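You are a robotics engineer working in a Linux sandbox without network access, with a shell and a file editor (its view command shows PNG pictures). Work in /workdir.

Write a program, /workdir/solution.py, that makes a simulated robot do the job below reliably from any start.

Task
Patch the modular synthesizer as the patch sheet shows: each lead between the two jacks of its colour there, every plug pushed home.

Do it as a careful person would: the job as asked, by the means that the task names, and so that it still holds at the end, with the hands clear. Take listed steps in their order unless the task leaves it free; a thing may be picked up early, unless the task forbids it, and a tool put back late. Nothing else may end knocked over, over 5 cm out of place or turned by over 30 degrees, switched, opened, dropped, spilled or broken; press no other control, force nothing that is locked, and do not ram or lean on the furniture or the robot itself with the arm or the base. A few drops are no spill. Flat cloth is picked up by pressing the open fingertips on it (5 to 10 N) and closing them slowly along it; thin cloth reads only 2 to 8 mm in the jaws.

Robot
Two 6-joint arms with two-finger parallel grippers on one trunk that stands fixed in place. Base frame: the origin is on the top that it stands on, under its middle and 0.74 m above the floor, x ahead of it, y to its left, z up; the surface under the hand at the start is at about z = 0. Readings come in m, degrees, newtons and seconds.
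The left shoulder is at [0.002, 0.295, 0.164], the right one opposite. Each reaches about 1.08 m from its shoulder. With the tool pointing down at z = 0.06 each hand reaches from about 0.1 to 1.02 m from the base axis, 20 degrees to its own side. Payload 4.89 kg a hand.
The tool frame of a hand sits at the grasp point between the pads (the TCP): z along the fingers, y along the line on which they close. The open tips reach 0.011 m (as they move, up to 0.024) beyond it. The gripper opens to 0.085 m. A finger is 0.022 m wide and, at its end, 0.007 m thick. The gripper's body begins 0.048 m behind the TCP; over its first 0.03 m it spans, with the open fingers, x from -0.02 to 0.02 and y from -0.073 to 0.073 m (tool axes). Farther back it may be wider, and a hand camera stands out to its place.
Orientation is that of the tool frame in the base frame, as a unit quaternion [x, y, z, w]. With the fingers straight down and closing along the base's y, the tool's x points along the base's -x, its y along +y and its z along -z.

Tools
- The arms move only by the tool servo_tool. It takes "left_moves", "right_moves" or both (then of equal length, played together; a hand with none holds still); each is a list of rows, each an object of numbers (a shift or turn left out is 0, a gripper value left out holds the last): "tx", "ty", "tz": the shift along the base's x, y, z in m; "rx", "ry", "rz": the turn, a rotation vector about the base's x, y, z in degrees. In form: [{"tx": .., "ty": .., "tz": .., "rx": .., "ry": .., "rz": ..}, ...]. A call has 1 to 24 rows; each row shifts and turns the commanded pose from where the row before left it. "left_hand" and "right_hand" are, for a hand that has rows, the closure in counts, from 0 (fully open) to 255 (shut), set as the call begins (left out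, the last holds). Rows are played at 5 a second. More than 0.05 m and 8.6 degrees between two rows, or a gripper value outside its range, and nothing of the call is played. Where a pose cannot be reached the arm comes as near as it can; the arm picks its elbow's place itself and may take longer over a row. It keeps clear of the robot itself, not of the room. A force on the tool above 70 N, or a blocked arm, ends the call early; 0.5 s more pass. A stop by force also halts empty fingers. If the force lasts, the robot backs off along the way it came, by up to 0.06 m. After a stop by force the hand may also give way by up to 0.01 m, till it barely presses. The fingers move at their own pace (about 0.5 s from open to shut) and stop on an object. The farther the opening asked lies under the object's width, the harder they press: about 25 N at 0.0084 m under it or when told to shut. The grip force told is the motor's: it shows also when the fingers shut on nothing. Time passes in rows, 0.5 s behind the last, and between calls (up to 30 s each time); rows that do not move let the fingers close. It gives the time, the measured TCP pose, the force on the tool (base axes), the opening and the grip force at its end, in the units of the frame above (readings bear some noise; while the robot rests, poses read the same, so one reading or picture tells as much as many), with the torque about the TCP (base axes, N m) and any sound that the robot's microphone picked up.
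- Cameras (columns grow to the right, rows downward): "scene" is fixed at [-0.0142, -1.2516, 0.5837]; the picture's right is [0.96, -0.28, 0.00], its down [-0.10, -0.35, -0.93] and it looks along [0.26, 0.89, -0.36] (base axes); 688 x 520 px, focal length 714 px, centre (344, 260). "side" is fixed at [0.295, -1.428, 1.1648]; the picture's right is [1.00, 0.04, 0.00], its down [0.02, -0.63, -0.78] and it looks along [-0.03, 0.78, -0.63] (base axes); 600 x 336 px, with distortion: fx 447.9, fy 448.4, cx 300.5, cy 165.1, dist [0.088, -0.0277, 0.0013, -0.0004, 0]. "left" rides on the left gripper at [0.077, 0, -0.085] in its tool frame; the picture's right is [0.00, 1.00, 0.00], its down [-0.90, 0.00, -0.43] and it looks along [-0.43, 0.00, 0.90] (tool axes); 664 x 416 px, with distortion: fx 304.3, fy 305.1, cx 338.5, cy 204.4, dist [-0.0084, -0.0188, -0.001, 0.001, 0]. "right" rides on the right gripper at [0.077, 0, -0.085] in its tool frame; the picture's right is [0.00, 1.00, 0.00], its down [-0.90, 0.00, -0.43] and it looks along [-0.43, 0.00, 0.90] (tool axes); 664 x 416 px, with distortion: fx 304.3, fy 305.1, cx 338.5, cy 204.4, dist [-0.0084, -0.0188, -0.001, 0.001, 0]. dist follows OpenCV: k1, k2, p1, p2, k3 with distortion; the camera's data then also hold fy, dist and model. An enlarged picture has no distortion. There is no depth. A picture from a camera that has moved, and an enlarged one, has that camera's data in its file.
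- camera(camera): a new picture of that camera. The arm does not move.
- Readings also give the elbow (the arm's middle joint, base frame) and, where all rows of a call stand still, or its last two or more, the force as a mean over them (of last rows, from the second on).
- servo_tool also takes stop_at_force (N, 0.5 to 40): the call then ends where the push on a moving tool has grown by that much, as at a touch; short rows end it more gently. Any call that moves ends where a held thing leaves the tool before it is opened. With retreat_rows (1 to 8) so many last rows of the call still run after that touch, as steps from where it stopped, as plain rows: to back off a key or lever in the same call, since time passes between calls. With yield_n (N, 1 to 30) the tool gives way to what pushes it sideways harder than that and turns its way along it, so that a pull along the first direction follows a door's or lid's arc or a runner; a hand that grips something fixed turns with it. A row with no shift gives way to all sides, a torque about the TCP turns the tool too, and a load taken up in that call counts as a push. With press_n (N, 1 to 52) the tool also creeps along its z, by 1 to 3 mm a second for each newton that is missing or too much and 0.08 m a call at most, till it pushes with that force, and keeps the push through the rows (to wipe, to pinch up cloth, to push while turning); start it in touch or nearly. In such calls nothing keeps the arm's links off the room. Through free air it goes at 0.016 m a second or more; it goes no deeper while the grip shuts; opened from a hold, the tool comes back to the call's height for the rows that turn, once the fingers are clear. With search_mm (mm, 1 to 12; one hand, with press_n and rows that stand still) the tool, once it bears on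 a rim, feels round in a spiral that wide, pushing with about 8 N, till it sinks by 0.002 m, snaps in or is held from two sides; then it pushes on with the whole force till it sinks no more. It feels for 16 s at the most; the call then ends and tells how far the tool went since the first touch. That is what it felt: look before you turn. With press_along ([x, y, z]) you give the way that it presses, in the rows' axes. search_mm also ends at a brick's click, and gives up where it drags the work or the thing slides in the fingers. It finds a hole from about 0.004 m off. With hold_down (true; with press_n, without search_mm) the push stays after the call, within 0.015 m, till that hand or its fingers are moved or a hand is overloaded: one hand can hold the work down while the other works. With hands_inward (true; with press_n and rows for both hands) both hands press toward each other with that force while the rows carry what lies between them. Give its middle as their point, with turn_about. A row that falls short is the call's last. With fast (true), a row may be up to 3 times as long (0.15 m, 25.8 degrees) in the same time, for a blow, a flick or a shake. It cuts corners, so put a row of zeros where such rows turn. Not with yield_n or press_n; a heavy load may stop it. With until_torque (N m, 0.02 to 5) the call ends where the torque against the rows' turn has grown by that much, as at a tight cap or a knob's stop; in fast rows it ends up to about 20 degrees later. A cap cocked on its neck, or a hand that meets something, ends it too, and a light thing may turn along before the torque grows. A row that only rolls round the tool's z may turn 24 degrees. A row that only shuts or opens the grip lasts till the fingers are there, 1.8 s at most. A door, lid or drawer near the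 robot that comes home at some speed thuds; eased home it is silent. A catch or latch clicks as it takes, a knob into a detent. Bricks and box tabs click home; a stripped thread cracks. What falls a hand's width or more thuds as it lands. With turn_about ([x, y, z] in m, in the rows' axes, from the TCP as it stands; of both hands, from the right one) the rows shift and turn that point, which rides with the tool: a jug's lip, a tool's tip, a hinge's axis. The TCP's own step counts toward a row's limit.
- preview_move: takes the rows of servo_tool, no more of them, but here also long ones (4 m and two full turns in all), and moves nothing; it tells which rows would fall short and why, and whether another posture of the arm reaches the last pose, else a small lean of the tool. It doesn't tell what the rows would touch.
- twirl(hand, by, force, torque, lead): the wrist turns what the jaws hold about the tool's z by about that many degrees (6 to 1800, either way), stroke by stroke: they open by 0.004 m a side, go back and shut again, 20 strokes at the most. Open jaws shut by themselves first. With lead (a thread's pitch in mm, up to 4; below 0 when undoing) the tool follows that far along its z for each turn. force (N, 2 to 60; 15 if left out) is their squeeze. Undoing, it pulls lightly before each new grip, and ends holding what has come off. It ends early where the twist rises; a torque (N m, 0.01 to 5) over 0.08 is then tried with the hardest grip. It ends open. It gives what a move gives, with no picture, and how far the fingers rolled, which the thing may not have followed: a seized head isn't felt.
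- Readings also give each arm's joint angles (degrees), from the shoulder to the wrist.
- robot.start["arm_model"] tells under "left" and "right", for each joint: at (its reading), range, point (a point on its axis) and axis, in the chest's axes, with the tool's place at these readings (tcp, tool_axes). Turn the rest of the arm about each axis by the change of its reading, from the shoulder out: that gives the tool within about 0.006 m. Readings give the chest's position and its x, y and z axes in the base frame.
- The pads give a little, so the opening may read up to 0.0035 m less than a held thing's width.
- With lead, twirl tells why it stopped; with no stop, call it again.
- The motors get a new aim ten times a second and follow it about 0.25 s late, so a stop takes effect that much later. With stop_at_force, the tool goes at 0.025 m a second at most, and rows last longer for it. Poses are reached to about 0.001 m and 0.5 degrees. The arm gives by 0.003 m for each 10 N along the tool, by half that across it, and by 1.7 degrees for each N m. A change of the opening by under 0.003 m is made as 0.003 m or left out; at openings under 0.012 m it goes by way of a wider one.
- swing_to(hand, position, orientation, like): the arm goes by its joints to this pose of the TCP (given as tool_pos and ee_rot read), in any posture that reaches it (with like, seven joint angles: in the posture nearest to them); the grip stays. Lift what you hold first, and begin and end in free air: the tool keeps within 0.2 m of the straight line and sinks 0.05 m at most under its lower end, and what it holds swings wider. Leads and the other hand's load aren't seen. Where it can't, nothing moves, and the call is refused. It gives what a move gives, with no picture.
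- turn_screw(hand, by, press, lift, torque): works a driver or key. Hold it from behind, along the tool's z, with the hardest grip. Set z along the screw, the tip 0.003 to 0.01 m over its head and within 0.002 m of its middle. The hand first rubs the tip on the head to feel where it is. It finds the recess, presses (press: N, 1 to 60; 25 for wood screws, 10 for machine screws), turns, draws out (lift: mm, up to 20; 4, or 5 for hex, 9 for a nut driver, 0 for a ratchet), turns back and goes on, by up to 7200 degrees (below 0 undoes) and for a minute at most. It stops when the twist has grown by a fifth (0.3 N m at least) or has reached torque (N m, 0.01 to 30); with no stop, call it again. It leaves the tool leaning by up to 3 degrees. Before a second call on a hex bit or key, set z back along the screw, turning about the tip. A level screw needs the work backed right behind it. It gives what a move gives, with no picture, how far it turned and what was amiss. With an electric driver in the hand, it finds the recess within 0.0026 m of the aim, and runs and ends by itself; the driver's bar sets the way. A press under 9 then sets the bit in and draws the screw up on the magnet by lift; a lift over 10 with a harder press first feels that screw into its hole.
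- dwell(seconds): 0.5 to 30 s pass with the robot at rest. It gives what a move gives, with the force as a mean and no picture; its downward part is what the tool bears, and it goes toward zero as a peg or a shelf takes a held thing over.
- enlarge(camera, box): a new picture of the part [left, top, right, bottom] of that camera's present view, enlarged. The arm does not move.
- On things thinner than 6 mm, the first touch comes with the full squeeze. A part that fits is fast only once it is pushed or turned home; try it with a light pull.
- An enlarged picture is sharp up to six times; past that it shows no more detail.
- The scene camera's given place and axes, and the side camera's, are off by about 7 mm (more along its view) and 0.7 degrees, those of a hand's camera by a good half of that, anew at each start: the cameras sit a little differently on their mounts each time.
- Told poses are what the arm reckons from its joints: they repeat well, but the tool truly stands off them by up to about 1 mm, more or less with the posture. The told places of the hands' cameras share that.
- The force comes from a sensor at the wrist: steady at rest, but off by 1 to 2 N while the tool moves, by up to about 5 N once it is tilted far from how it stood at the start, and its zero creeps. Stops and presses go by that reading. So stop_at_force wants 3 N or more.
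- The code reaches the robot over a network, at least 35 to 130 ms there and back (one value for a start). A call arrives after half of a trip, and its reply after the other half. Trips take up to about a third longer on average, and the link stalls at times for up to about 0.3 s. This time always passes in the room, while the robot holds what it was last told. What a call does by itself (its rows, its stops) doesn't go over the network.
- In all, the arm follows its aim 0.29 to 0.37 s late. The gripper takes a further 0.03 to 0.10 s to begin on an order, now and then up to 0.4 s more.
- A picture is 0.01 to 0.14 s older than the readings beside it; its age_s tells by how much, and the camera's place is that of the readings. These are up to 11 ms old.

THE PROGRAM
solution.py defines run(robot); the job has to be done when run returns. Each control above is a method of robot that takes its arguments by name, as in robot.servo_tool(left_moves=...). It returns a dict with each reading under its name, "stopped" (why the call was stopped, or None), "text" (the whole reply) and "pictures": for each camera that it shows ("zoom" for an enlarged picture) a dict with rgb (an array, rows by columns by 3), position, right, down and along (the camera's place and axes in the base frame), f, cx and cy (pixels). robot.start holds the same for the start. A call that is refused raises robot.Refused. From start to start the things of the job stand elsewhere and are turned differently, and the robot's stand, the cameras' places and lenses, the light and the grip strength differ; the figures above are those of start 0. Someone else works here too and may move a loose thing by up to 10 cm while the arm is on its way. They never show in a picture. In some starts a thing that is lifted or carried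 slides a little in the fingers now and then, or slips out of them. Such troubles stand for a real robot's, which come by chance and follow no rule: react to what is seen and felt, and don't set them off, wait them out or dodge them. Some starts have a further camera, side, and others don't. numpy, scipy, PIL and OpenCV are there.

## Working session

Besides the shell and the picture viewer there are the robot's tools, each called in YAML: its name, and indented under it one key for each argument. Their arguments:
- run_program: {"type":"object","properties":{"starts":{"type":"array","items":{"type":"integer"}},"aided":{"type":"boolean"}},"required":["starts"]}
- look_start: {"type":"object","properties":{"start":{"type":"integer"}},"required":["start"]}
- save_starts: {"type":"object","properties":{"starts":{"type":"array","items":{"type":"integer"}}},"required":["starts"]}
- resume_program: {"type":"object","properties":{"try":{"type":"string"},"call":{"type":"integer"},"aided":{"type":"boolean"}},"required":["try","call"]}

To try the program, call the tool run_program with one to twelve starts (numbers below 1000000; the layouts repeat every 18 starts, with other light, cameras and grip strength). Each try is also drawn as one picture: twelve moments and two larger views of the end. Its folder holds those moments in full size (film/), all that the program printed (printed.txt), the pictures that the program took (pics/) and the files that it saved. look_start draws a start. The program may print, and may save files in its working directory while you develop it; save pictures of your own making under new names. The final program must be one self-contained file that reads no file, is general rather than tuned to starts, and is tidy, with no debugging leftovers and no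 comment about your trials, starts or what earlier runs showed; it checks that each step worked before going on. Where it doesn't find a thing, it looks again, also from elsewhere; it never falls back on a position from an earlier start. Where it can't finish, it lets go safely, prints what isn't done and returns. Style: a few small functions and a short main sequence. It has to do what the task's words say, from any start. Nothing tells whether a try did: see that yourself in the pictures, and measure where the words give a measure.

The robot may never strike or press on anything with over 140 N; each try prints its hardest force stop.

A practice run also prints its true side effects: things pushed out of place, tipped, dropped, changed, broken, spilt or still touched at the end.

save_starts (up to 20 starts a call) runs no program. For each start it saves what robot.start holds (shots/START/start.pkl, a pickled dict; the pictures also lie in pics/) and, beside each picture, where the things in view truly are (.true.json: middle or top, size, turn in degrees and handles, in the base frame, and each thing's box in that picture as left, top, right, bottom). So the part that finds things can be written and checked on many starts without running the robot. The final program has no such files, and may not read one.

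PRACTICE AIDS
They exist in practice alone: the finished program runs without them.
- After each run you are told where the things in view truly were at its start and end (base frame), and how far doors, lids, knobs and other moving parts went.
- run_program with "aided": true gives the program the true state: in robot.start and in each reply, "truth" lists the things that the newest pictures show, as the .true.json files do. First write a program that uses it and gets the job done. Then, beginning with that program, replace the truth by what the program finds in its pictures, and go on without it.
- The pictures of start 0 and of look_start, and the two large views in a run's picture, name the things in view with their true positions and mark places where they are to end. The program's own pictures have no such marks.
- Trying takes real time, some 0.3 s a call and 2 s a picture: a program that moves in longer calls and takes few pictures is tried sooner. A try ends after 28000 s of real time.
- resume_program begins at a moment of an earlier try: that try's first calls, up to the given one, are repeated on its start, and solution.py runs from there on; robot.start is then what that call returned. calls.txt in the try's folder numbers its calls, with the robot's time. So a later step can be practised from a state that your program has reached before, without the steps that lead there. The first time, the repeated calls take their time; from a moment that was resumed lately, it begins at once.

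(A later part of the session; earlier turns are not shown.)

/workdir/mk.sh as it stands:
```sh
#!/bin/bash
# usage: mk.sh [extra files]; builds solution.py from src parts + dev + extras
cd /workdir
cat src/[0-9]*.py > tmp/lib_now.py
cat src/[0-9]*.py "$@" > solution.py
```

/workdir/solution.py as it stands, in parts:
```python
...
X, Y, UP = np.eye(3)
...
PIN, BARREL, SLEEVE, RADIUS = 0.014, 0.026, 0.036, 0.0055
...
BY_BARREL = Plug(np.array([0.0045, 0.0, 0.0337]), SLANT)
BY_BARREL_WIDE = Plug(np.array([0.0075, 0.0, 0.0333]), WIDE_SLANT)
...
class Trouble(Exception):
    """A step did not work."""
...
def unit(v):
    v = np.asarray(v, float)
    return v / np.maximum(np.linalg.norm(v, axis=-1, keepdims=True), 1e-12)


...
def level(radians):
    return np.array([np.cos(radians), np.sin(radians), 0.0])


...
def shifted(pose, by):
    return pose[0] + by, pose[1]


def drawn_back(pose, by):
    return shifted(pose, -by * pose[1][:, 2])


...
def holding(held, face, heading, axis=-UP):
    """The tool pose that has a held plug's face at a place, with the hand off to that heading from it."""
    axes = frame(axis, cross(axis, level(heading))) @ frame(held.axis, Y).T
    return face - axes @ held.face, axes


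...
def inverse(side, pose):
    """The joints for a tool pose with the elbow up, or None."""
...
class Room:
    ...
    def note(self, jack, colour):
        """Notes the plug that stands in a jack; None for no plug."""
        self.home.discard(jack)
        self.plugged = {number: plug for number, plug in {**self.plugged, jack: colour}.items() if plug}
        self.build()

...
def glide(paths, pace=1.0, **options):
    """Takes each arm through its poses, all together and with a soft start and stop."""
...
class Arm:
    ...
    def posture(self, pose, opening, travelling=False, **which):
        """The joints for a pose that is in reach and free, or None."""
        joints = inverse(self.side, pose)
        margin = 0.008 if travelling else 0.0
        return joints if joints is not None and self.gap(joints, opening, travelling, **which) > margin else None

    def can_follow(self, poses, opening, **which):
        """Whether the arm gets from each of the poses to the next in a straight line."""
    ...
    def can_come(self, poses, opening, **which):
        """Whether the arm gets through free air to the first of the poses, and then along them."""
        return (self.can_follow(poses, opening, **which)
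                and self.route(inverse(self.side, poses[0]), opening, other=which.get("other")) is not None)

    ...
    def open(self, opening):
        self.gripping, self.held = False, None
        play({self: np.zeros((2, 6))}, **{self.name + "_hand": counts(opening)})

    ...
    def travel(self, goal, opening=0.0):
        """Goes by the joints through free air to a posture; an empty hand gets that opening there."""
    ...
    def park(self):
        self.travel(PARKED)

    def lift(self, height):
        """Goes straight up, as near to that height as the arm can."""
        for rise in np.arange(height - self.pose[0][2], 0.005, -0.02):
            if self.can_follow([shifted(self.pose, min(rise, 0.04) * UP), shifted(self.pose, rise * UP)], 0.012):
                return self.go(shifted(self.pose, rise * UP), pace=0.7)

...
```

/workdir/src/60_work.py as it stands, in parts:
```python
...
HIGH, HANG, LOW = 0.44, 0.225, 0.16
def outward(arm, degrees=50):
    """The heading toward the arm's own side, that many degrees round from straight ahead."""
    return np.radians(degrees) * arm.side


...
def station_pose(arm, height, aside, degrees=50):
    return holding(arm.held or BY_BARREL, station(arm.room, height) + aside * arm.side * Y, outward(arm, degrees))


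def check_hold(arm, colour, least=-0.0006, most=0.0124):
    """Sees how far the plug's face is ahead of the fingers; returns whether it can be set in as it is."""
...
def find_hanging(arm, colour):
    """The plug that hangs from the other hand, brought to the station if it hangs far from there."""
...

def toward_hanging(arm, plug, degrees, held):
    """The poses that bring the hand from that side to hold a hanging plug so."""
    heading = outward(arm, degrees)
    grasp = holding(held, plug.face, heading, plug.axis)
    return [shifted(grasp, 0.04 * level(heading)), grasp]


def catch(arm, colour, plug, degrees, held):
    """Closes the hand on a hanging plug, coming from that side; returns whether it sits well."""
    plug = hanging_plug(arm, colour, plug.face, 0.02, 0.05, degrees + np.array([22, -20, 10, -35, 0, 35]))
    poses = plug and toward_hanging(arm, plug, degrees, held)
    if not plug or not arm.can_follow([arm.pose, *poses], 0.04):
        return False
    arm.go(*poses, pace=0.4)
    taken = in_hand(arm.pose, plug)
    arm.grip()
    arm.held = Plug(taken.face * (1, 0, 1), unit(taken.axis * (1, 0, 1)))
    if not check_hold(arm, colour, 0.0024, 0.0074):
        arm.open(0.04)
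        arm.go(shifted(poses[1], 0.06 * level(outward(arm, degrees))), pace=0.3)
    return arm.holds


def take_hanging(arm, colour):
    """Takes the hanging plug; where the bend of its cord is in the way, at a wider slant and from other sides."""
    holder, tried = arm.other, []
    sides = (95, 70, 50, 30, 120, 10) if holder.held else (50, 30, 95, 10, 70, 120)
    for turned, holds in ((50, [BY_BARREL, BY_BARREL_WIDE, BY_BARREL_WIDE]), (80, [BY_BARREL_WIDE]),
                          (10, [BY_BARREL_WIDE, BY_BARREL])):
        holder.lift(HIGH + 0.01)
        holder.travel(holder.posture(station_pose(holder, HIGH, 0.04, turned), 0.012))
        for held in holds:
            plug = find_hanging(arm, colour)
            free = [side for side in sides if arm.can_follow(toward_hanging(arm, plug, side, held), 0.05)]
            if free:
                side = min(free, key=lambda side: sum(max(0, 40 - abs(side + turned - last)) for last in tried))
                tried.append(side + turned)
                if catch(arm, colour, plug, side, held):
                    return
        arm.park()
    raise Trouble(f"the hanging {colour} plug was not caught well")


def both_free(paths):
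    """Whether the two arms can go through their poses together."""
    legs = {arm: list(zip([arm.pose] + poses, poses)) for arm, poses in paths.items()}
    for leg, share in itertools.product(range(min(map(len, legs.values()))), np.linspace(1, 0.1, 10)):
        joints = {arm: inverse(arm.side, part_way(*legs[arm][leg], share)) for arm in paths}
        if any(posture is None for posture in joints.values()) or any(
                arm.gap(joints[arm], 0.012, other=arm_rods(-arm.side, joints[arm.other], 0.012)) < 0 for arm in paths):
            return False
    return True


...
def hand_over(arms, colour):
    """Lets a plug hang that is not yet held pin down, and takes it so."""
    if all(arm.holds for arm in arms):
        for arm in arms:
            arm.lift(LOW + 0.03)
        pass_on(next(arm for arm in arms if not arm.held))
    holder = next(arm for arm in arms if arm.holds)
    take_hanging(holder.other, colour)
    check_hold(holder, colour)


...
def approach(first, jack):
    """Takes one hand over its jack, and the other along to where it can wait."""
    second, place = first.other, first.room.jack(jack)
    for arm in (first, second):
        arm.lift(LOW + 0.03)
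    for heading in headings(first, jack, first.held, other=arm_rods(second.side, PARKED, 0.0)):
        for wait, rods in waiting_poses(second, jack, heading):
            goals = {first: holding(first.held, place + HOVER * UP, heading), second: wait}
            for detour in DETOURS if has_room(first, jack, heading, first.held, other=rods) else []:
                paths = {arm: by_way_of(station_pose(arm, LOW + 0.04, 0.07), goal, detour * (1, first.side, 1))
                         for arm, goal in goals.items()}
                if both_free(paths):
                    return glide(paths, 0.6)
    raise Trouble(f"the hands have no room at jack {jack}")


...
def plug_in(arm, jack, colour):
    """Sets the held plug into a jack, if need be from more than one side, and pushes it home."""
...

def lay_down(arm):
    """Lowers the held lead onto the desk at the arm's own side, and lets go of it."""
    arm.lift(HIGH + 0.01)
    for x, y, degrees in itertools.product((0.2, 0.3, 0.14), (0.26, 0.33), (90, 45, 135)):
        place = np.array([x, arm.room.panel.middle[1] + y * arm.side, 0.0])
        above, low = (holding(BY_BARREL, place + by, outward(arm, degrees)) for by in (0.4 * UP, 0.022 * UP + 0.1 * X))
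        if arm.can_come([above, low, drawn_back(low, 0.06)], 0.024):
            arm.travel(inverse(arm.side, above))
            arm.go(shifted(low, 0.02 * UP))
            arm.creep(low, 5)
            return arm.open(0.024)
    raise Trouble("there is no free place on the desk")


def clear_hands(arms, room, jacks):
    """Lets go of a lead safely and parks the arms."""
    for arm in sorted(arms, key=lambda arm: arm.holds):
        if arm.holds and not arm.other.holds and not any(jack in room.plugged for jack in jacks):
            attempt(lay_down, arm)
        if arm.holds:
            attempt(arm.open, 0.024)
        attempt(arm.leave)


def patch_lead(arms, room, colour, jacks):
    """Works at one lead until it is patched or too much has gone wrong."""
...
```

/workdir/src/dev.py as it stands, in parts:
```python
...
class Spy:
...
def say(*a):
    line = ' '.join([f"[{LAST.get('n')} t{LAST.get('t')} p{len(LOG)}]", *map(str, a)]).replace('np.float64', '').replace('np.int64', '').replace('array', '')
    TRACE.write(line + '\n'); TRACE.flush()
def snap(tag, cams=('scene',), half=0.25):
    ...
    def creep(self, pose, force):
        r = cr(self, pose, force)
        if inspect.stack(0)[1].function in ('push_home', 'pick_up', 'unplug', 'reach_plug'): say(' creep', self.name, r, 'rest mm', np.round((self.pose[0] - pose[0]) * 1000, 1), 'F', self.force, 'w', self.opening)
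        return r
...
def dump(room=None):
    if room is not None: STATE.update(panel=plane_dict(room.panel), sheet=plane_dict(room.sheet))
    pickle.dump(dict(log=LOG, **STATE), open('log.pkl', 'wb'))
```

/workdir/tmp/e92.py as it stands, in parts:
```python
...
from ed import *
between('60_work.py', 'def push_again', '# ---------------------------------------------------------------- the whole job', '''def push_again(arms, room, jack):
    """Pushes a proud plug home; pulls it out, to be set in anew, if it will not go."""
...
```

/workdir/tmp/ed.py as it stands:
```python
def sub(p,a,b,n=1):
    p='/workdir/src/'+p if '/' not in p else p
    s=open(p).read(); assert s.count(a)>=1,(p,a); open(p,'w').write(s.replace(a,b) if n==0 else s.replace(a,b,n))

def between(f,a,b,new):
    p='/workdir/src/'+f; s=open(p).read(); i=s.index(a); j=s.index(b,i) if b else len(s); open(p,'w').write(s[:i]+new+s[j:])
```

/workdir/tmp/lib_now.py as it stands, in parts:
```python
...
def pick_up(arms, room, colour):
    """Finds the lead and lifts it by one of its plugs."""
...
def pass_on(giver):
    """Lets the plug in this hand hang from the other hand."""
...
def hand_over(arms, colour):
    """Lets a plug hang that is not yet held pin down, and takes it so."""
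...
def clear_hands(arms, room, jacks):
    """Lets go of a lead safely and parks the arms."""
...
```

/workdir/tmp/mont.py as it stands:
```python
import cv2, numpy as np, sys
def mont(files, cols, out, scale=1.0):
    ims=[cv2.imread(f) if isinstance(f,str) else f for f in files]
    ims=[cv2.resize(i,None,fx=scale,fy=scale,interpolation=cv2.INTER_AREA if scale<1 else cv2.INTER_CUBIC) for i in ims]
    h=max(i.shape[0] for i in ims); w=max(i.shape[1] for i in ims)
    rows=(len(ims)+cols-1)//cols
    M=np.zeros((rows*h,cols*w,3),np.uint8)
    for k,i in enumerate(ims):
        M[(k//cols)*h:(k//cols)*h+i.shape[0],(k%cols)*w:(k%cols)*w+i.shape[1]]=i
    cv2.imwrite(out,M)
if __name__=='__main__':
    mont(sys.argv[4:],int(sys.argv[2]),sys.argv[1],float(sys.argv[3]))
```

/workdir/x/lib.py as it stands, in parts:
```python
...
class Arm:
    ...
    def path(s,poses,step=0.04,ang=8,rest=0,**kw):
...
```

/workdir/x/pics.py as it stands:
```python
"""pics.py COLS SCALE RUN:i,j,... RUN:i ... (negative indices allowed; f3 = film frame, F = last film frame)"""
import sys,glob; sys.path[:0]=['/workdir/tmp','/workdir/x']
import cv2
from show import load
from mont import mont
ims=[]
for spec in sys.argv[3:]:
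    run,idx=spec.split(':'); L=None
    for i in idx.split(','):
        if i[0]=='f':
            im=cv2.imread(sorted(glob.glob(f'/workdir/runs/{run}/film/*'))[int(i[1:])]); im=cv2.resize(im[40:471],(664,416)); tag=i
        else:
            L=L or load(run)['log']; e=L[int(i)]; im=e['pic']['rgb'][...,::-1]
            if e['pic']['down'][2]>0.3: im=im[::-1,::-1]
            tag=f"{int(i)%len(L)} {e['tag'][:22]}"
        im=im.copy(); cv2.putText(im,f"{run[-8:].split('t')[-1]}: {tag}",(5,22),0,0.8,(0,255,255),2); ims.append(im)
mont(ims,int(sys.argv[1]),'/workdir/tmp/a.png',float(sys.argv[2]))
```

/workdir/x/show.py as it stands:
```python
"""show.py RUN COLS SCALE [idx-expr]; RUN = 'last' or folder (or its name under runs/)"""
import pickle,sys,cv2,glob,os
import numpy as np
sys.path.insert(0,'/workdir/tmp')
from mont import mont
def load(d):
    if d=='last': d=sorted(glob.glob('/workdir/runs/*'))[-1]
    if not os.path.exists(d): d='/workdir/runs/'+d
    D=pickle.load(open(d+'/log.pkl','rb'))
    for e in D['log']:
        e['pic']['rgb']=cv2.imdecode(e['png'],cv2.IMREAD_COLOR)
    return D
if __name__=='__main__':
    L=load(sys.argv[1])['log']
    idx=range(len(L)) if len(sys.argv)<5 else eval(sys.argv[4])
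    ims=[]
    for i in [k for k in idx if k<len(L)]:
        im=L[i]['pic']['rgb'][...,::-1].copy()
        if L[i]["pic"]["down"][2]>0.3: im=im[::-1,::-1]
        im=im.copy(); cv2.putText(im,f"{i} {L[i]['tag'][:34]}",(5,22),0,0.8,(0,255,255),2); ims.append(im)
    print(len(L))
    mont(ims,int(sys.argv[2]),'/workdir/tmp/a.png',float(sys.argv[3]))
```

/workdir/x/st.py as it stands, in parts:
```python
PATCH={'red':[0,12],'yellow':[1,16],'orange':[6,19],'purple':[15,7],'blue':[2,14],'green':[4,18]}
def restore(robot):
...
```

```bash
cd /workdir && cat > tmp/e93.py <<'EOF'
import sys; sys.path.insert(0,'tmp')
from ed import *
between('60_work.py', 'def toward_hanging', 'def catch(', '''def toward_hanging(arm, plug, degrees, held):
    """Poses that bring the hand from that side to hold a hanging plug so, if need be righting it; or None."""
    heading = outward(arm, degrees)
    aside = level(heading + np.pi / 2)
    for share in (0.0, 0.6):
        axis = unit(plug.axis - share * (plug.axis @ aside) * aside)
        grasp = holding(held, plug.face + BARREL / 2 * (axis - plug.axis), heading, axis)
        poses = [shifted(grasp, 0.04 * level(heading)), grasp]
        if arm.can_follow(poses[::-1] + poses[1:], 0.045):
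            return poses
    return None


''')
sub('60_work.py', "    if not plug or not arm.can_follow([arm.pose, *poses], 0.04):", "    if not poses or not arm.can_follow([arm.pose, poses[0]], 0.04):")
between('60_work.py', 'def take_hanging', 'def both_free', '''def take_hanging(arm, colour):
    """Takes the hanging plug; where the bend of its cord is in the way, from other sides or at a wider slant."""
    holder, tried = arm.other, {}
    sides = (95, 70, 50, 30, 120, 10) if holder.held else (50, 30, 95, 10, 70, 120)
    for held, turned in itertools.product((BY_BARREL, BY_BARREL_WIDE), (50, 10, 80)):
        holder.lift(HIGH + 0.01)
        holder.travel(holder.posture(station_pose(holder, HIGH, 0.04, turned), 0.012))
        before = tried.setdefault(held is BY_BARREL, [])
        for _ in range(2 if turned == 50 else 1):
            plug = find_hanging(arm, colour)
            free = [side for side in sides if toward_hanging(arm, plug, side, held)]
            if free:
                side = min(free, key=lambda side: sum(max(0, 40 - abs(side + turned - last)) for last in before))
                before.append(side + turned)
                if catch(arm, colour, plug, side, held):
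                    return
        arm.park()
    raise Trouble(f"the hanging {colour} plug was not caught well")


''')
between('60_work.py', 'def take_hanging', 'def both_free', '''def take_hanging(arm, colour, held):
    """Tries to take the hanging plug so; where its cord is in the way, with one hand or both turned otherwise."""
    holder, tried = arm.other, []
    sides = (95, 70, 50, 30, 120, 10) if holder.held else (50, 30, 95, 10, 70, 120)
    for turned, tries in ((50, 2), (10, 1), (80, 1)):
        holder.lift(HIGH + 0.01)
        holder.travel(holder.posture(station_pose(holder, HIGH, 0.04, turned), 0.012))
        for _ in range(tries):
            plug = find_hanging(arm, colour)
            free = [side for side in sides if toward_hanging(arm, plug, side, held)]
            if free:
                side = min(free, key=lambda side: sum(max(0, 40 - abs(side + turned - last)) for last in tried))
                tried.append(side + turned)
                if catch(arm, colour, plug, side, held):
                    return True
        arm.park()
    return False


''')
sub('60_work.py', '''    take_hanging(holder.other, colour)
''', '''    if not any(take_hanging(holder.other, colour, held) for held in (BY_BARREL, BY_BARREL_WIDE)):
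        raise Trouble(f"the hanging {colour} plug was not caught well")
''')
sub('60_work.py', '''    raise Trouble(f"the hands have no room at jack {jack}")''', '''    first.held = None
    raise Trouble(f"the hands have no room at jack {jack}")''')
between('60_work.py', 'def lay_down', 'def clear_hands', '''def lay_down(arm):
    """Lays the held lead out on the desk at the arm's own side, and lets go of it."""
    arm.lift(HIGH + 0.01)
    for drawn, x, y, degrees in itertools.product((0.2, 0.12), (0.2, 0.14, 0.28), (0.26, 0.33), (90, 45, 135)):
        place = np.array([x, arm.room.panel.middle[1] + y * arm.side, 0.0])
        way = [holding(BY_BARREL, place + share * drawn * X + high * UP, outward(arm, degrees))
               for share, high in ((0, 0.4), (0, 0.27), (0.6, 0.18), (1, 0.042), (1, 0.022))]
        if arm.can_come(way + [drawn_back(way[-1], 0.06)], 0.024):
            arm.travel(inverse(arm.side, way[0]))
            glide({arm: way[1:-1]}, 0.5)
            arm.creep(way[-1], 5)
            return arm.open(0.024)
    raise Trouble("there is no free place on the desk")


''')
EOF
python tmp/e93.py; ./mk.sh; awk 'length>120{print FILENAME": "FNR": "length}' solution.py
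cat > x/e42.py <<'EOF'

def run(robot):
    arms, room = restore(robot); L, R = arms
    for c in ('red','blue','yellow','purple'):
        for j in PATCH[c]: room.note(j, c); room.home.add(j)
    try:
        L.held = R.held = BY_BARREL
        check_hold(R, 'green')
        plug_in(L, 4, 'green')
        patch_lead(arms, room, 'green', PATCH['green'])
        patch_lead(arms, room, 'orange', PATCH['orange'])
    finally:
        dump(room)
EOF
./mk.sh src/dev.py x/st.py x/e42.py
```

```text
(no output)
```

resume_program:
  try: "029_start102"
  call: 554
  aided: true

```text
start 102: the program ran to its end; ended at 1498 s after 171 calls; force stops 0; side effects: none; picture: runs/032_start102/film.png
truly, at the start (base frame, m): red patch lead middle [0.166, 0.124, 0.003]; red plug middle [0.174, 0.027, 0.006], turned 157.0 degrees; red plug middle [0.212, 0.038, 0.006], turned 163.0 degrees; yellow patch lead middle [0.2, -0.428, 0.003]; yellow plug middle [0.175, -0.334, 0.006], turned 147.0 degrees; yellow plug middle [0.215, -0.332, 0.006], turned 21.0 degrees; blue patch lead middle [0.496, -0.463, 0.003]; blue plug middle [0.486, -0.367, 0.006], turned 52.0 degrees; blue plug middle [0.525, -0.371, 0.006], turned 147.0 degrees; green patch lead middle [0.296, -0.336, 0.003]; green plug middle [0.236, -0.259, 0.006], turned 63.0 degrees; green plug middle [0.272, -0.242, 0.006], turned 169.0 degrees; orange patch lead middle [0.39, 0.266, 0.003]; orange plug middle [0.376, 0.17, 0.006], turned 135.0 degrees; orange plug middle [0.416, 0.172, 0.006], turned 24.0 degrees; purple patch lead middle [0.366, -0.455, 0.003]
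truly, at the end (base frame, m): red patch lead middle [0.372, -0.005, 0.083]; red plug middle [0.363, -0.024, 0.059], turned 163.0 degrees; red plug middle [0.326, 0.037, 0.059], turned -132.0 degrees; yellow patch lead middle [0.338, -0.074, 0.082]; yellow plug middle [0.326, 0.007, 0.059], turned 61.0 degrees; yellow plug middle [0.363, -0.146, 0.059], turned 15.0 degrees; blue patch lead middle [0.39, -0.027, 0.095]; blue plug middle [0.363, -0.085, 0.059], turned 12.0 degrees; blue plug middle [0.326, -0.024, 0.059], turned 79.0 degrees; green patch lead middle [0.39, -0.127, 0.104]; green plug middle [0.363, -0.207, 0.059], turned 46.0 degrees; green plug middle [0.326, -0.085, 0.059], turned 98.0 degrees; orange patch lead middle [0.382, -0.169, 0.128]; orange plug middle [0.326, -0.146, 0.059], turned -135.0 degrees; orange plug middle [0.363, -0.237, 0.059], turned 172.0 degrees; purple patch lead middle [0.394, -0.143, 0.1]
```

```bash
cd /workdir && grep -v "  snap\|rough_places" runs/032_start102/trace.txt | cut -c1-190 | head -60; python x/pics.py 4 0.5 032_start102:2,3,4,5,6,7,8,9
```

```text
[5 t1149.1 p1] check_hold right True 0.0108 0.4 true-held(n,y,a) [([ 0.2, -0.1,  0.8])]
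[7 t1150.7 p2] check_hold left True 0.0108 -0.3 true-held(n,y,a) [([ 0.8,  0.2, -0.1])]
[8 t1150.7 p3] cord_at 1 True
[10 t1154.2 p4] cord_at 2 True
[12 t1157.6 p4] sweep_way [-0.033  0.     0.   ]
[16 t1167.2 p5] cord_at 1 False
[19 t1173.7 p5]  bear take_aim [ 0.   0.  -1.5] strain [-0.1  0.  -1.4] F [-1.5  0.3  4.1] w 0.0108
[21 t1174.8 p6] find_jack MISS
[21 t1174.8 p6] take_aim 4 180 [-0.4 -0.6 -0.4]
[24 t1180.3 p6] sink 8.3
[24 t1180.3 p6] feel_in left 180 ok
[25 t1183.2 p6]  bear push_home [  0.    0.  -13.7] strain [-0.5  0.2 -7.8] F [-1.8  1.4 19.9] w 0.0108
[32 t1209.5 p6] push_home 4 ok z {} unseen [15, 7]
[32 t1209.5 p6] plug_in
[34 t1213.3 p7] check_hold right True 0.0108 0.8 true-held(n,y,a) [([ 0.2,  0.4, -0.1])]
[35 t1213.3 p8] cord_at 1 False
[38 t1219.8 p8]  bear take_aim [ 0.   0.  -1.6] strain [-0.2 -0.1 -1.5] F [ 0.6 -1.1  4.8] w 0.0108
[40 t1221.0 p9] find_jack MISS
[40 t1221.0 p9] take_aim 18 105 [0.4 0.4 0. ]
[43 t1226.2 p9] sink 7.9
[43 t1226.2 p9] feel_in right 105 ok
[44 t1229.1 p9]  bear push_home [  0.    0.  -14.1] strain [-0.3 -0.6 -6.5] F [-0.5 -6.5 22.2] w 0.0108
[51 t1250.6 p9] push_home 18 ok z {} unseen [15, 7]
[51 t1250.6 p9] plug_in
[60 t1270.2 p13] examine same 0:-0.9,0.7,0.3,0.4 12:0.0,-,-,1.0 2:-0.6,0.5,0.0,0.1 14:-0.1,0.9,0.2,0.6 1:-0.3,1.0,0.7,0.8 16:0.5,1.2,0.9,1.0 15:0.2,0.6,0.4,- 7:-0.2,0.2,0.0,-0.1 4:-0.3,0.3,-
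[75 t1293.4 p20]  find lying_plugs orange ['1.00 [0.3765 0.159  0.005 ] [ 0.05 -0.99 -0.12] err [ 0.1  0.6 -0.3]', '0.96 [0.4162 0.1617 0.0111] [ 0.04 -0.95  0.3 ] err [ 0.2  0.3 -1.9]']
[75 t1293.4 p20] plan_pick ('left', ([0.3765, 0.159 , 0.0055]), ([ 1., -0.,  0.]), 0.024, 'chir', (1.0))
[80 t1305.2 p21]  find still_there orange ['0.96 [0.3768 0.1574 0.0052] [ 0.06 -0.99 -0.11] err [-0.2  2.2 -0.4]']
[80 t1305.2 p21] still_there True
[82 t1309.8 p21]  creep left False rest mm [0.3 0.1 1. ] F [ 0.6 -0.2  0.4] w 0.0228
[83 t1311.1 p21] pick_up
[93 t1344.2 p23]  find hanging_plug orange ['0.99 [ 0.2058 -0.039   0.1757] [ 0.    0.09 -1.  ] err [-0.8 -1.  -0.2]']
[98 t1350.3 p25]  find hanging_plug orange ['1.00 [ 0.2051 -0.0384  0.1757] [-0.03  0.1  -0.99] err [-0.4 -1.6 -0.1]']
[102 t1356.7 p26] check_hold right True 0.0108 -0.0 true-held(n,y,a) [([ 0.8, -0.1,  0.3])]
[102 t1356.7 p26] catch right orange 50 ok 
[102 t1356.7 p26] check_hold left False 0.0108 None true-held(n,y,a) [([6.2, 0.1, 1.2])]
[105 t1364.9 p26] pass_on
[110 t1370.7 p28]  find hanging_plug orange ['0.86 [ 0.2447 -0.036   0.2225] [ 0.17  0.   -0.98] err [-0.8  1.   0.2]']
[115 t1376.5 p30]  find hanging_plug orange ['0.91 [ 0.2448 -0.0354  0.2224] [ 0.19  0.02 -0.98] err [-0.8  0.6  0.3]']
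[119 t1382.1 p31] check_hold left True 0.0108 -0.3 true-held(n,y,a) [([ 0.2, -0.3, -0.2])]
[119 t1382.1 p31] catch left orange 70 ok 
[120 t1382.1 p32] check_hold right True 0.0108 0.8 true-held(n,y,a) [([ 1.1, -0.1, -0.3])]
[123 t1396.5 p32] approach
[125 t1397.8 p33] check_hold left True 0.0108 0.7 true-held(n,y,a) [([ 0.6,  0.4, -0.5])]
[126 t1397.8 p34] cord_at 1 False
[129 t1404.5 p34]  bear take_aim [ 0.   0.  -1.5] strain [ 0.2 -0.3 -1.4] F [-0.8 -0.5  6.1] w 0.0108
[131 t1405.6 p35] find_jack MISS
[131 t1405.6 p35] take_aim 6 180 [-0.4 -0.7 -0.4]
[134 t1410.8 p35] sink 8.1
[134 t1410.8 p35] feel_in left 180 ok
[135 t1413.7 p35]  bear push_home [  0.    0.  -13.9] strain [-0.8 -0.1 -7.6] F [-2.4 -2.7 23.2] w 0.0108
[142 t1435.9 p35] push_home 6 ok z {} unseen [15, 7]
[142 t1435.9 p35] plug_in
[144 t1439.6 p36] check_hold right True 0.0108 1.3 true-held(n,y,a) [([0.7, 0.6, 0. ])]
[145 t1439.6 p37] cord_at 1 False
[148 t1446.3 p37]  bear take_aim [ 0.   0.  -1.5] strain [-0.2 -0.1 -1.3] F [ 0.9 -1.8  7.5] w 0.0108
[150 t1447.4 p38] find_jack MISS
[150 t1447.4 p38] take_aim 19 105 [-0.8  0.5 -0.8]
[154 t1454.4 p38] sink 8.0
[154 t1454.4 p38] feel_in right 105 ok
```

View /workdir/tmp/a.png

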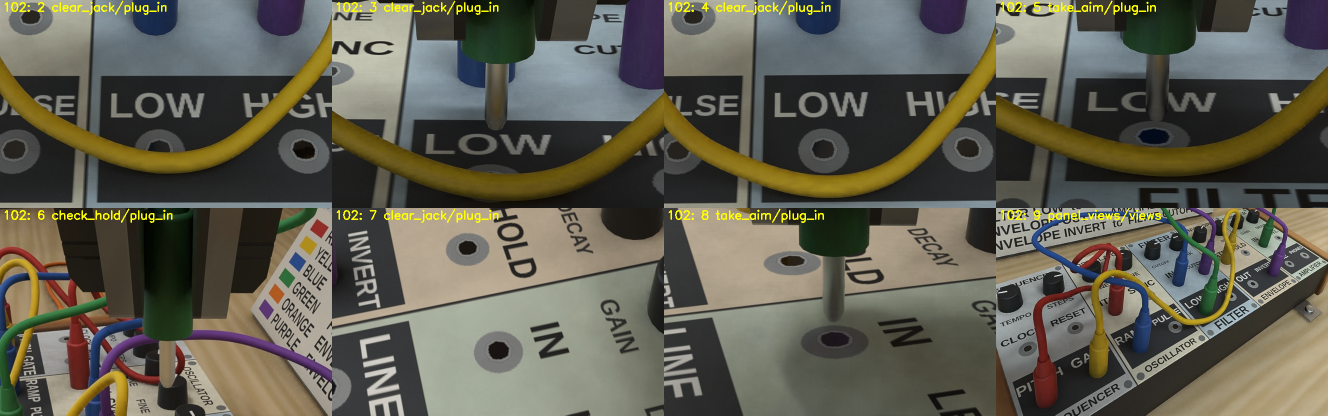

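```bash
cd /workdir && cat > x/e43.py <<'EOF'

def run(robot):
    arms, room = restore(robot); L, R = arms
    for c in ('red','blue','yellow','purple'):
        for j in PATCH[c]: room.note(j, c); room.home.add(j)
    G = globals()
    try:
        L.held = R.held = BY_BARREL
        check_hold(R, 'green')
        cj = clear_jack; G['clear_jack'] = lambda *a: None
        plug_in(L, 4, 'green')
        G['clear_jack'] = cj
        patch_lead(arms, room, 'green', PATCH['green'])
        say('=== orange')
        pick_up(arms, room, 'orange'); hand_over(arms, 'orange'); pass_on(next(a for a in arms if not a.held))
        clear_hands(arms, room, PATCH['orange']); snap('laid', ('scene', 'side'), 0.45)
        th = take_hanging; G['take_hanging'] = lambda a, c, h: th(a, c, BY_BARREL_WIDE)
        patch_lead(arms, room, 'orange', PATCH['orange'])
    finally:
        dump(room)
EOF
./mk.sh src/dev.py x/st.py x/e43.py
```

```text
(no output)
```

resume_program:
  try: "029_start102"
  call: 554
  aided: true

```text
start 102: the program ran to its end; ended at 2465 s after 727 calls; force stops 0; side effects: none; picture: runs/033_start102/film.png
truly, at the start (base frame, m): red patch lead middle [0.166, 0.124, 0.003]; red plug middle [0.174, 0.027, 0.006], turned 157.0 degrees; red plug middle [0.212, 0.038, 0.006], turned 163.0 degrees; yellow patch lead middle [0.2, -0.428, 0.003]; yellow plug middle [0.175, -0.334, 0.006], turned 147.0 degrees; yellow plug middle [0.215, -0.332, 0.006], turned 21.0 degrees; blue patch lead middle [0.496, -0.463, 0.003]; blue plug middle [0.486, -0.367, 0.006], turned 52.0 degrees; blue plug middle [0.525, -0.371, 0.006], turned 147.0 degrees; green patch lead middle [0.296, -0.336, 0.003]; green plug middle [0.236, -0.259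, 0.006], turned 63.0 degrees; green plug middle [0.272, -0.242, 0.006], turned 169.0 degrees; orange patch lead middle [0.39, 0.266, 0.003]; orange plug middle [0.376, 0.17, 0.006], turned 135.0 degrees; orange plug middle [0.416, 0.172, 0.006], turned 24.0 degrees; purple patch lead middle [0.366, -0.455, 0.003]
truly, at the end (base frame, m): red patch lead middle [0.372, -0.005, 0.083]; red plug middle [0.363, -0.024, 0.059], turned 163.0 degrees; red plug middle [0.326, 0.037, 0.059], turned -132.0 degrees; yellow patch lead middle [0.338, -0.075, 0.081]; yellow plug middle [0.326, 0.007, 0.059], turned 61.0 degrees; yellow plug middle [0.363, -0.146, 0.059], turned 15.0 degrees; blue patch lead middle [0.389, -0.027, 0.095]; blue plug middle [0.363, -0.085, 0.059], turned 12.0 degrees; blue plug middle [0.326, -0.024, 0.059], turned 79.0 degrees; green patch lead middle [0.391, -0.129, 0.099]; green plug middle [0.363, -0.207, 0.059], turned 48.0 degrees; green plug middle [0.326, -0.085, 0.059], turned 87.0 degrees; orange patch lead middle [0.386, -0.178, 0.098]; orange plug middle [0.326, -0.146, 0.059], turned -96.0 degrees; orange plug middle [0.363, -0.237, 0.059], turned -113.0 degrees; purple patch lead middle [0.393, -0.142, 0.093]
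Trouble: the plug in jack 4 did not go home.
Trouble: the orange plug did not go into jack 6.
Trouble: the orange plug did not go into jack 19.
```

```bash
cd /workdir && grep -v "  snap\|rough_places\|find_jack\|bear take_aim\|cord_at 1 False" runs/033_start102/trace.txt | cut -c1-150 | awk '!/bear push_shoulder/ || (++n%6==0)' | head -110
```

```text
[5 t1149.1 p1] check_hold right True 0.0108 0.4 true-held(n,y,a) [([ 0.2, -0.1,  0.8])]
[7 t1150.8 p2] check_hold left True 0.0108 -0.3 true-held(n,y,a) [([ 0.8,  0.2, -0.1])]
[12 t1158.7 p3] take_aim 4 180 [-0.7 -0.6 -0.5]
[15 t1164.4 p3] sink 8.0
[15 t1164.4 p3] feel_in left 180 ok
[16 t1167.2 p3]  bear push_home [  0.   0. -14.] strain [ 0.4  0.  -9. ] F [-2.4 -1.  29.5] w 0.0108
[27 t1184.2 p3]  bear push_shoulder [0.4 1.4 0. ] strain [ -0.7   0.3 -10.6] F [-0.8 -2.9 26.7] w 0.0064
[32 t1192.0 p3] push_shoulder MISS 0.0064
[38 t1210.5 p3] push_home 4 MISS z {4: 64} unseen [15, 7]
[38 t1210.5 p3] plug_in
[40 t1214.2 p4] check_hold right True 0.0108 0.7 true-held(n,y,a) [([-0.4,  0.7, -0. ])]
[46 t1222.1 p6] take_aim 18 105 [0.6 0.5 0.2]
[49 t1227.4 p6] sink 8.3
[49 t1227.4 p6] feel_in right 105 ok
[50 t1230.3 p6]  bear push_home [  0.    0.  -13.7] strain [ 0.1 -0.6 -6.1] F [-0.2 -6.  20.6] w 0.0108
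[57 t1251.9 p6] push_home 18 ok z {4: 64} unseen [15, 7]
[57 t1251.9 p6] plug_in
[61 t1266.3 p6]  creep right False rest mm [-1.   0.5  0.8] F [-2.1 -0.5  0.9] w 0.018
[64 t1271.5 p6]  bear push_shoulder [0.4 0.  0. ] strain [  1.1  -0.3 -10.2] F [ 0.8  0.  26.9] w 0.0064
[70 t1279.2 p6]  bear push_shoulder [3.5 0.4 0. ] strain [ 1.9 -0.5 -9.3] F [-1.3  0.2 25.5] w 0.0068
[73 t1284.2 p6] push_shoulder MISS 0.0068
[82 t1316.0 p6]  creep right False rest mm [-0.3  0.4  0. ] F [-2.3 -0.4  1.1] w 0.018
[87 t1323.4 p6]  bear push_shoulder [2.4 0.4 0. ] strain [ 1.4  0.7 -9.9] F [ 0.2 -0.2 25.6] w 0.0068
[93 t1331.5 p6]  bear push_shoulder [0.7 0.2 0. ] strain [-0.1  1.1 -9.3] F [ 4.5 -0.4 24.5] w 0.0068
[94 t1333.8 p6] push_shoulder MISS 0.0068
[103 t1365.7 p6]  creep right False rest mm [-0.5  0.4 -0. ] F [-1.6 -0.4  0.7] w 0.018
[105 t1371.0 p6]  creep right False rest mm [0.4 0.4 0.9] F [-1.7  0.   0.2] w 0.0108
[106 t1371.0 p7] check_hold right True 0.0108 -2.2 true-held(n,y,a) [([-0. ,  0.3,  0.3])]
[106 t1371.0 p7] unplug
[106 t1371.0 p7] push_again TROUBLE the plug in jack 4 did not go home
[110 t1374.2 p9] check_hold right True 0.0108 -2.2 true-held(n,y,a) [([-0.5,  0.9,  0.9])]
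[111 t1374.2 p10] cord_at 1 True
[113 t1377.8 p11] cord_at 2 True
[115 t1381.1 p11] sweep_way [-0.0286 -0.0165  0.    ]
[124 t1398.5 p13] take_aim 4 150 [0.3 0.2 0.4]
[127 t1404.1 p13] sink 8.2
[127 t1404.1 p13] feel_in right 150 ok
[128 t1407.0 p13]  bear push_home [  0.    0.  -13.8] strain [ 0.  -0.1 -7.9] F [ 5.  -0.5 21.7] w 0.0108
[135 t1427.8 p13] push_home 4 ok z {} unseen [15, 7]
[135 t1427.8 p13] plug_in
[145 t1448.7 p17] examine same 0:0.7,-0.1,0.5,0.6 12:1.0,0.5,1.4,1.2 2:0.5,-0.4,0.1,0.3 14:0.5,0.2,0.6,0.7 1:1.0,0.3,0.9,0.9 16:0.9,0.7,0.8,0.8 15:0.7
[145 t1448.7 p17] === orange
[160 t1472.1 p24]  find lying_plugs orange ['1.00 [0.3765 0.1588 0.008 ] [ 0.05 -1.    0.08] err [ 0.1  0.7 -1.1]', '1.00 [0.4162 0.1611 0.0078] [ 0.0
[160 t1472.1 p24] plan_pick ('left', ([0.3765, 0.1588, 0.008 ]), ([1., 0., 0.]), 0.024, 'chir', (1.0))
[165 t1483.7 p25]  find still_there orange ['1.00 [0.3767 0.1571 0.0079] [ 0.06 -1.    0.04] err [-0.1  2.4 -1.5]']
[165 t1483.7 p25] still_there True
[167 t1488.4 p25]  creep left False rest mm [ 0.5  0.4 -0.3] F [ 1.3 -0.9  0.8] w 0.0228
[168 t1489.6 p25] pick_up
[178 t1522.9 p27]  find hanging_plug orange ['1.00 [ 0.2135 -0.0393  0.184 ] [-0.03  0.07 -1.  ] err [ 0.2 -1.  -0.5]']
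[183 t1529.2 p29]  find hanging_plug orange ['1.00 [ 0.2133 -0.0385  0.1839] [-0.04  0.09 -1.  ] err [ 0.3 -1.5 -0.3]']
[187 t1535.5 p30] check_hold right True 0.0108 -0.5 true-held(n,y,a) [([0.7, 0.2, 0.6])]
[187 t1535.5 p30] catch right orange 50 ok 
[187 t1535.5 p30] check_hold left False 0.0108 None true-held(n,y,a) [([ 7.5, -0.2,  1.1])]
[190 t1543.7 p30] pass_on
[200 t1576.3 p30] lay_down
[211 t1604.8 p34]  find lying_plugs orange []
[211 t1604.8 p34] plan_pick None
[217 t1612.3 p37]  find lying_plugs orange []
[217 t1612.3 p37] plan_pick None
[228 t1629.9 p42]  find lying_plugs orange ['1.00 [ 0.4632 -0.3641  0.0057] [ 0.83 -0.54 -0.1 ] err [ 0.5  0.4 -0.8]']
[228 t1629.9 p42] plan_pick ('right', ([ 0.4632, -0.3641,  0.0057]), ([ 1., -0., -0.]), 0.024, 'chir', (0.0))
[233 t1643.2 p43]  find still_there orange ['0.90 [ 0.4633 -0.3626  0.0059] [ 0.83 -0.55  0.06] err [ 0.4 -1.1  0.7]']
[233 t1643.2 p43] still_there True
[235 t1647.8 p43]  creep right False rest mm [-0.6 -0.4 -0.6] F [-0.1 -0.7  0.3] w 0.0228
[236 t1649.1 p43] pick_up
[244 t1671.8 p45]  find hanging_plug orange ['0.84 [ 0.2693 -0.0337  0.2025] [ 0.32  0.   -0.95] err [0.1 3.7 1.5]', '0.79 [ 0.2653 -0.0422  0.2019] [
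[249 t1678.0 p47]  find hanging_plug orange ['0.91 [ 0.2698 -0.0326  0.203 ] [ 0.33  0.02 -0.94] err [-0.3  2.8  1.1]']
[253 t1684.8 p48] check_hold left True 0.0108 2.0 true-held(n,y,a) [([ 0.2,  0.1, -1. ])]
[253 t1684.8 p48] catch left orange 50 ok wide
[253 t1684.8 p48] check_hold right False 0.0108 None true-held(n,y,a) [([6.6, 0.1, 0.4])]
[256 t1693.2 p48] pass_on
[261 t1699.4 p50]  find hanging_plug orange ['0.80 [ 0.2728 -0.0161  0.2256] [-0.63  0.35 -0.7 ] err [ 0.6 -1.3  0. ]']
[267 t1709.6 p52]  find hanging_plug orange ['0.86 [ 0.2296 -0.0314  0.1983] [-0.65  0.14 -0.75] err [-0.5 -0.1  0.9]']
[272 t1719.5 p53] check_hold right True 0.0108 1.3 true-held(n,y,a) [([-1.9,  0.4, -0.6])]
[272 t1719.5 p53] catch right orange 95 ok wide
[273 t1719.5 p54] check_hold left True 0.0108 2.0 true-held(n,y,a) [([-0.5, -0.1, -1.1])]
[276 t1735.3 p54] approach
[278 t1737.8 p55] check_hold left True 0.0108 1.6 true-held(n,y,a) [([-0.6,  0.4, -0.4])]
[284 t1745.9 p57] take_aim 6 165 [-2.3 -0.2 -1. ]
[287 t1750.0 p57] sink -0.1
[290 t1753.9 p57] sink -0.2
[293 t1758.0 p57] sink 0.0
[296 t1762.0 p57] sink -0.4
[299 t1766.2 p57] sink 0.1
[302 t1770.3 p57] sink 0.2
[305 t1774.6 p57] sink 0.1
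[311 t1784.3 p57] sink 3.7
[311 t1784.3 p57] feel_in left 165 MISS
[314 t1788.5 p58] check_hold left True 0.0108 1.4 true-held(n,y,a) [([-0.5,  0. , -0.1])]
[320 t1796.9 p60] take_aim 6 180 [ 0.2 -0.2 -0.6]
[323 t1801.2 p60] sink 0.4
[329 t1810.7 p60] sink 3.9
[332 t1814.7 p60] sink 0.1
[335 t1818.7 p60] sink 0.6
[338 t1823.1 p60] sink 1.2
[344 t1832.4 p60] sink 3.5
[347 t1836.6 p60] sink 0.6
[350 t1841.0 p60] sink 0.3
[350 t1841.0 p60] feel_in left 180 MISS
[353 t1844.2 p61] check_hold left True 0.0108 1.4 true-held(n,y,a) [([-0.2,  0.2, -0.8])]
[359 t1852.2 p63] take_aim 6 180 [-1.8 -0.3 -1. ]
[362 t1856.4 p63] sink 0.1
[365 t1860.3 p63] sink 0.0
[368 t1864.3 p63] sink 0.1
[371 t1868.3 p63] sink 0.1
[374 t1872.3 p63] sink 0.4
[377 t1876.4 p63] sink 0.2
[380 t1880.4 p63] sink 0.3
[386 t1890.0 p63] sink 3.3
[386 t1890.0 p63] feel_in left 180 MISS
```

```bash
cd /workdir; ls; ls src runs; wc -l src/*; cat mk.sh
```

```text
mk.sh
pics
runs
shots
solution.py
solution_029.py
src
src_bak3
src_bak4
src_bak5
src_bak6
start0
tmp
x
runs:
002_start0
003_start0
004_start0
005_start0
006_start0
007_start0
008_start0
008_start14
009_start19
009_start20
009_start21
009_start22
009_start23
009_start24
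009_start25
009_start26
010_start0
011_start0
012_start0
013_start0
014_start0
015_start0
015_start2
016_start0
017_start0
018_start0
018_start2
019_start2
020_start0
020_start10
020_start14
020_start2
020_start5
020_start9
021_start10
022_start5
023_start0
023_start1
023_start10
023_start12
023_start14
023_start2
023_start3
023_start4
023_start5
023_start6
023_start7
023_start8
024_start3
025_start3
026_start0
026_start1
026_start10
026_start11
026_start13
026_start14
026_start15
026_start16
026_start17
026_start2
026_start5
026_start9
027_start1
028_start12
028_start19
028_start20
028_start23
028_start28
028_start3
028_start31
028_start32
028_start4
028_start6
028_start7
028_start8
029_start100
029_start101
029_start102
029_start103
029_start104
029_start105
029_start106
029_start107
029_start108
029_start109
029_start110
029_start111
030_start102
031_start102
032_start102
033_start102

src:
10_head.py
20_view.py
30_plugs.py
40_arm.py
50_survey.py
60_work.py
70_run.py
dev.py
  341 src/10_head.py
  223 src/20_view.py
  160 src/30_plugs.py
  262 src/40_arm.py
   82 src/50_survey.py
  634 src/60_work.py
   18 src/70_run.py
  159 src/dev.py
 1879 total
#!/bin/bash
# usage: mk.sh [extra files]; builds solution.py from src parts + dev + extras
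cd /workdir
cat src/[0-9]*.py > tmp/lib_now.py
cat src/[0-9]*.py "$@" > solution.py
```

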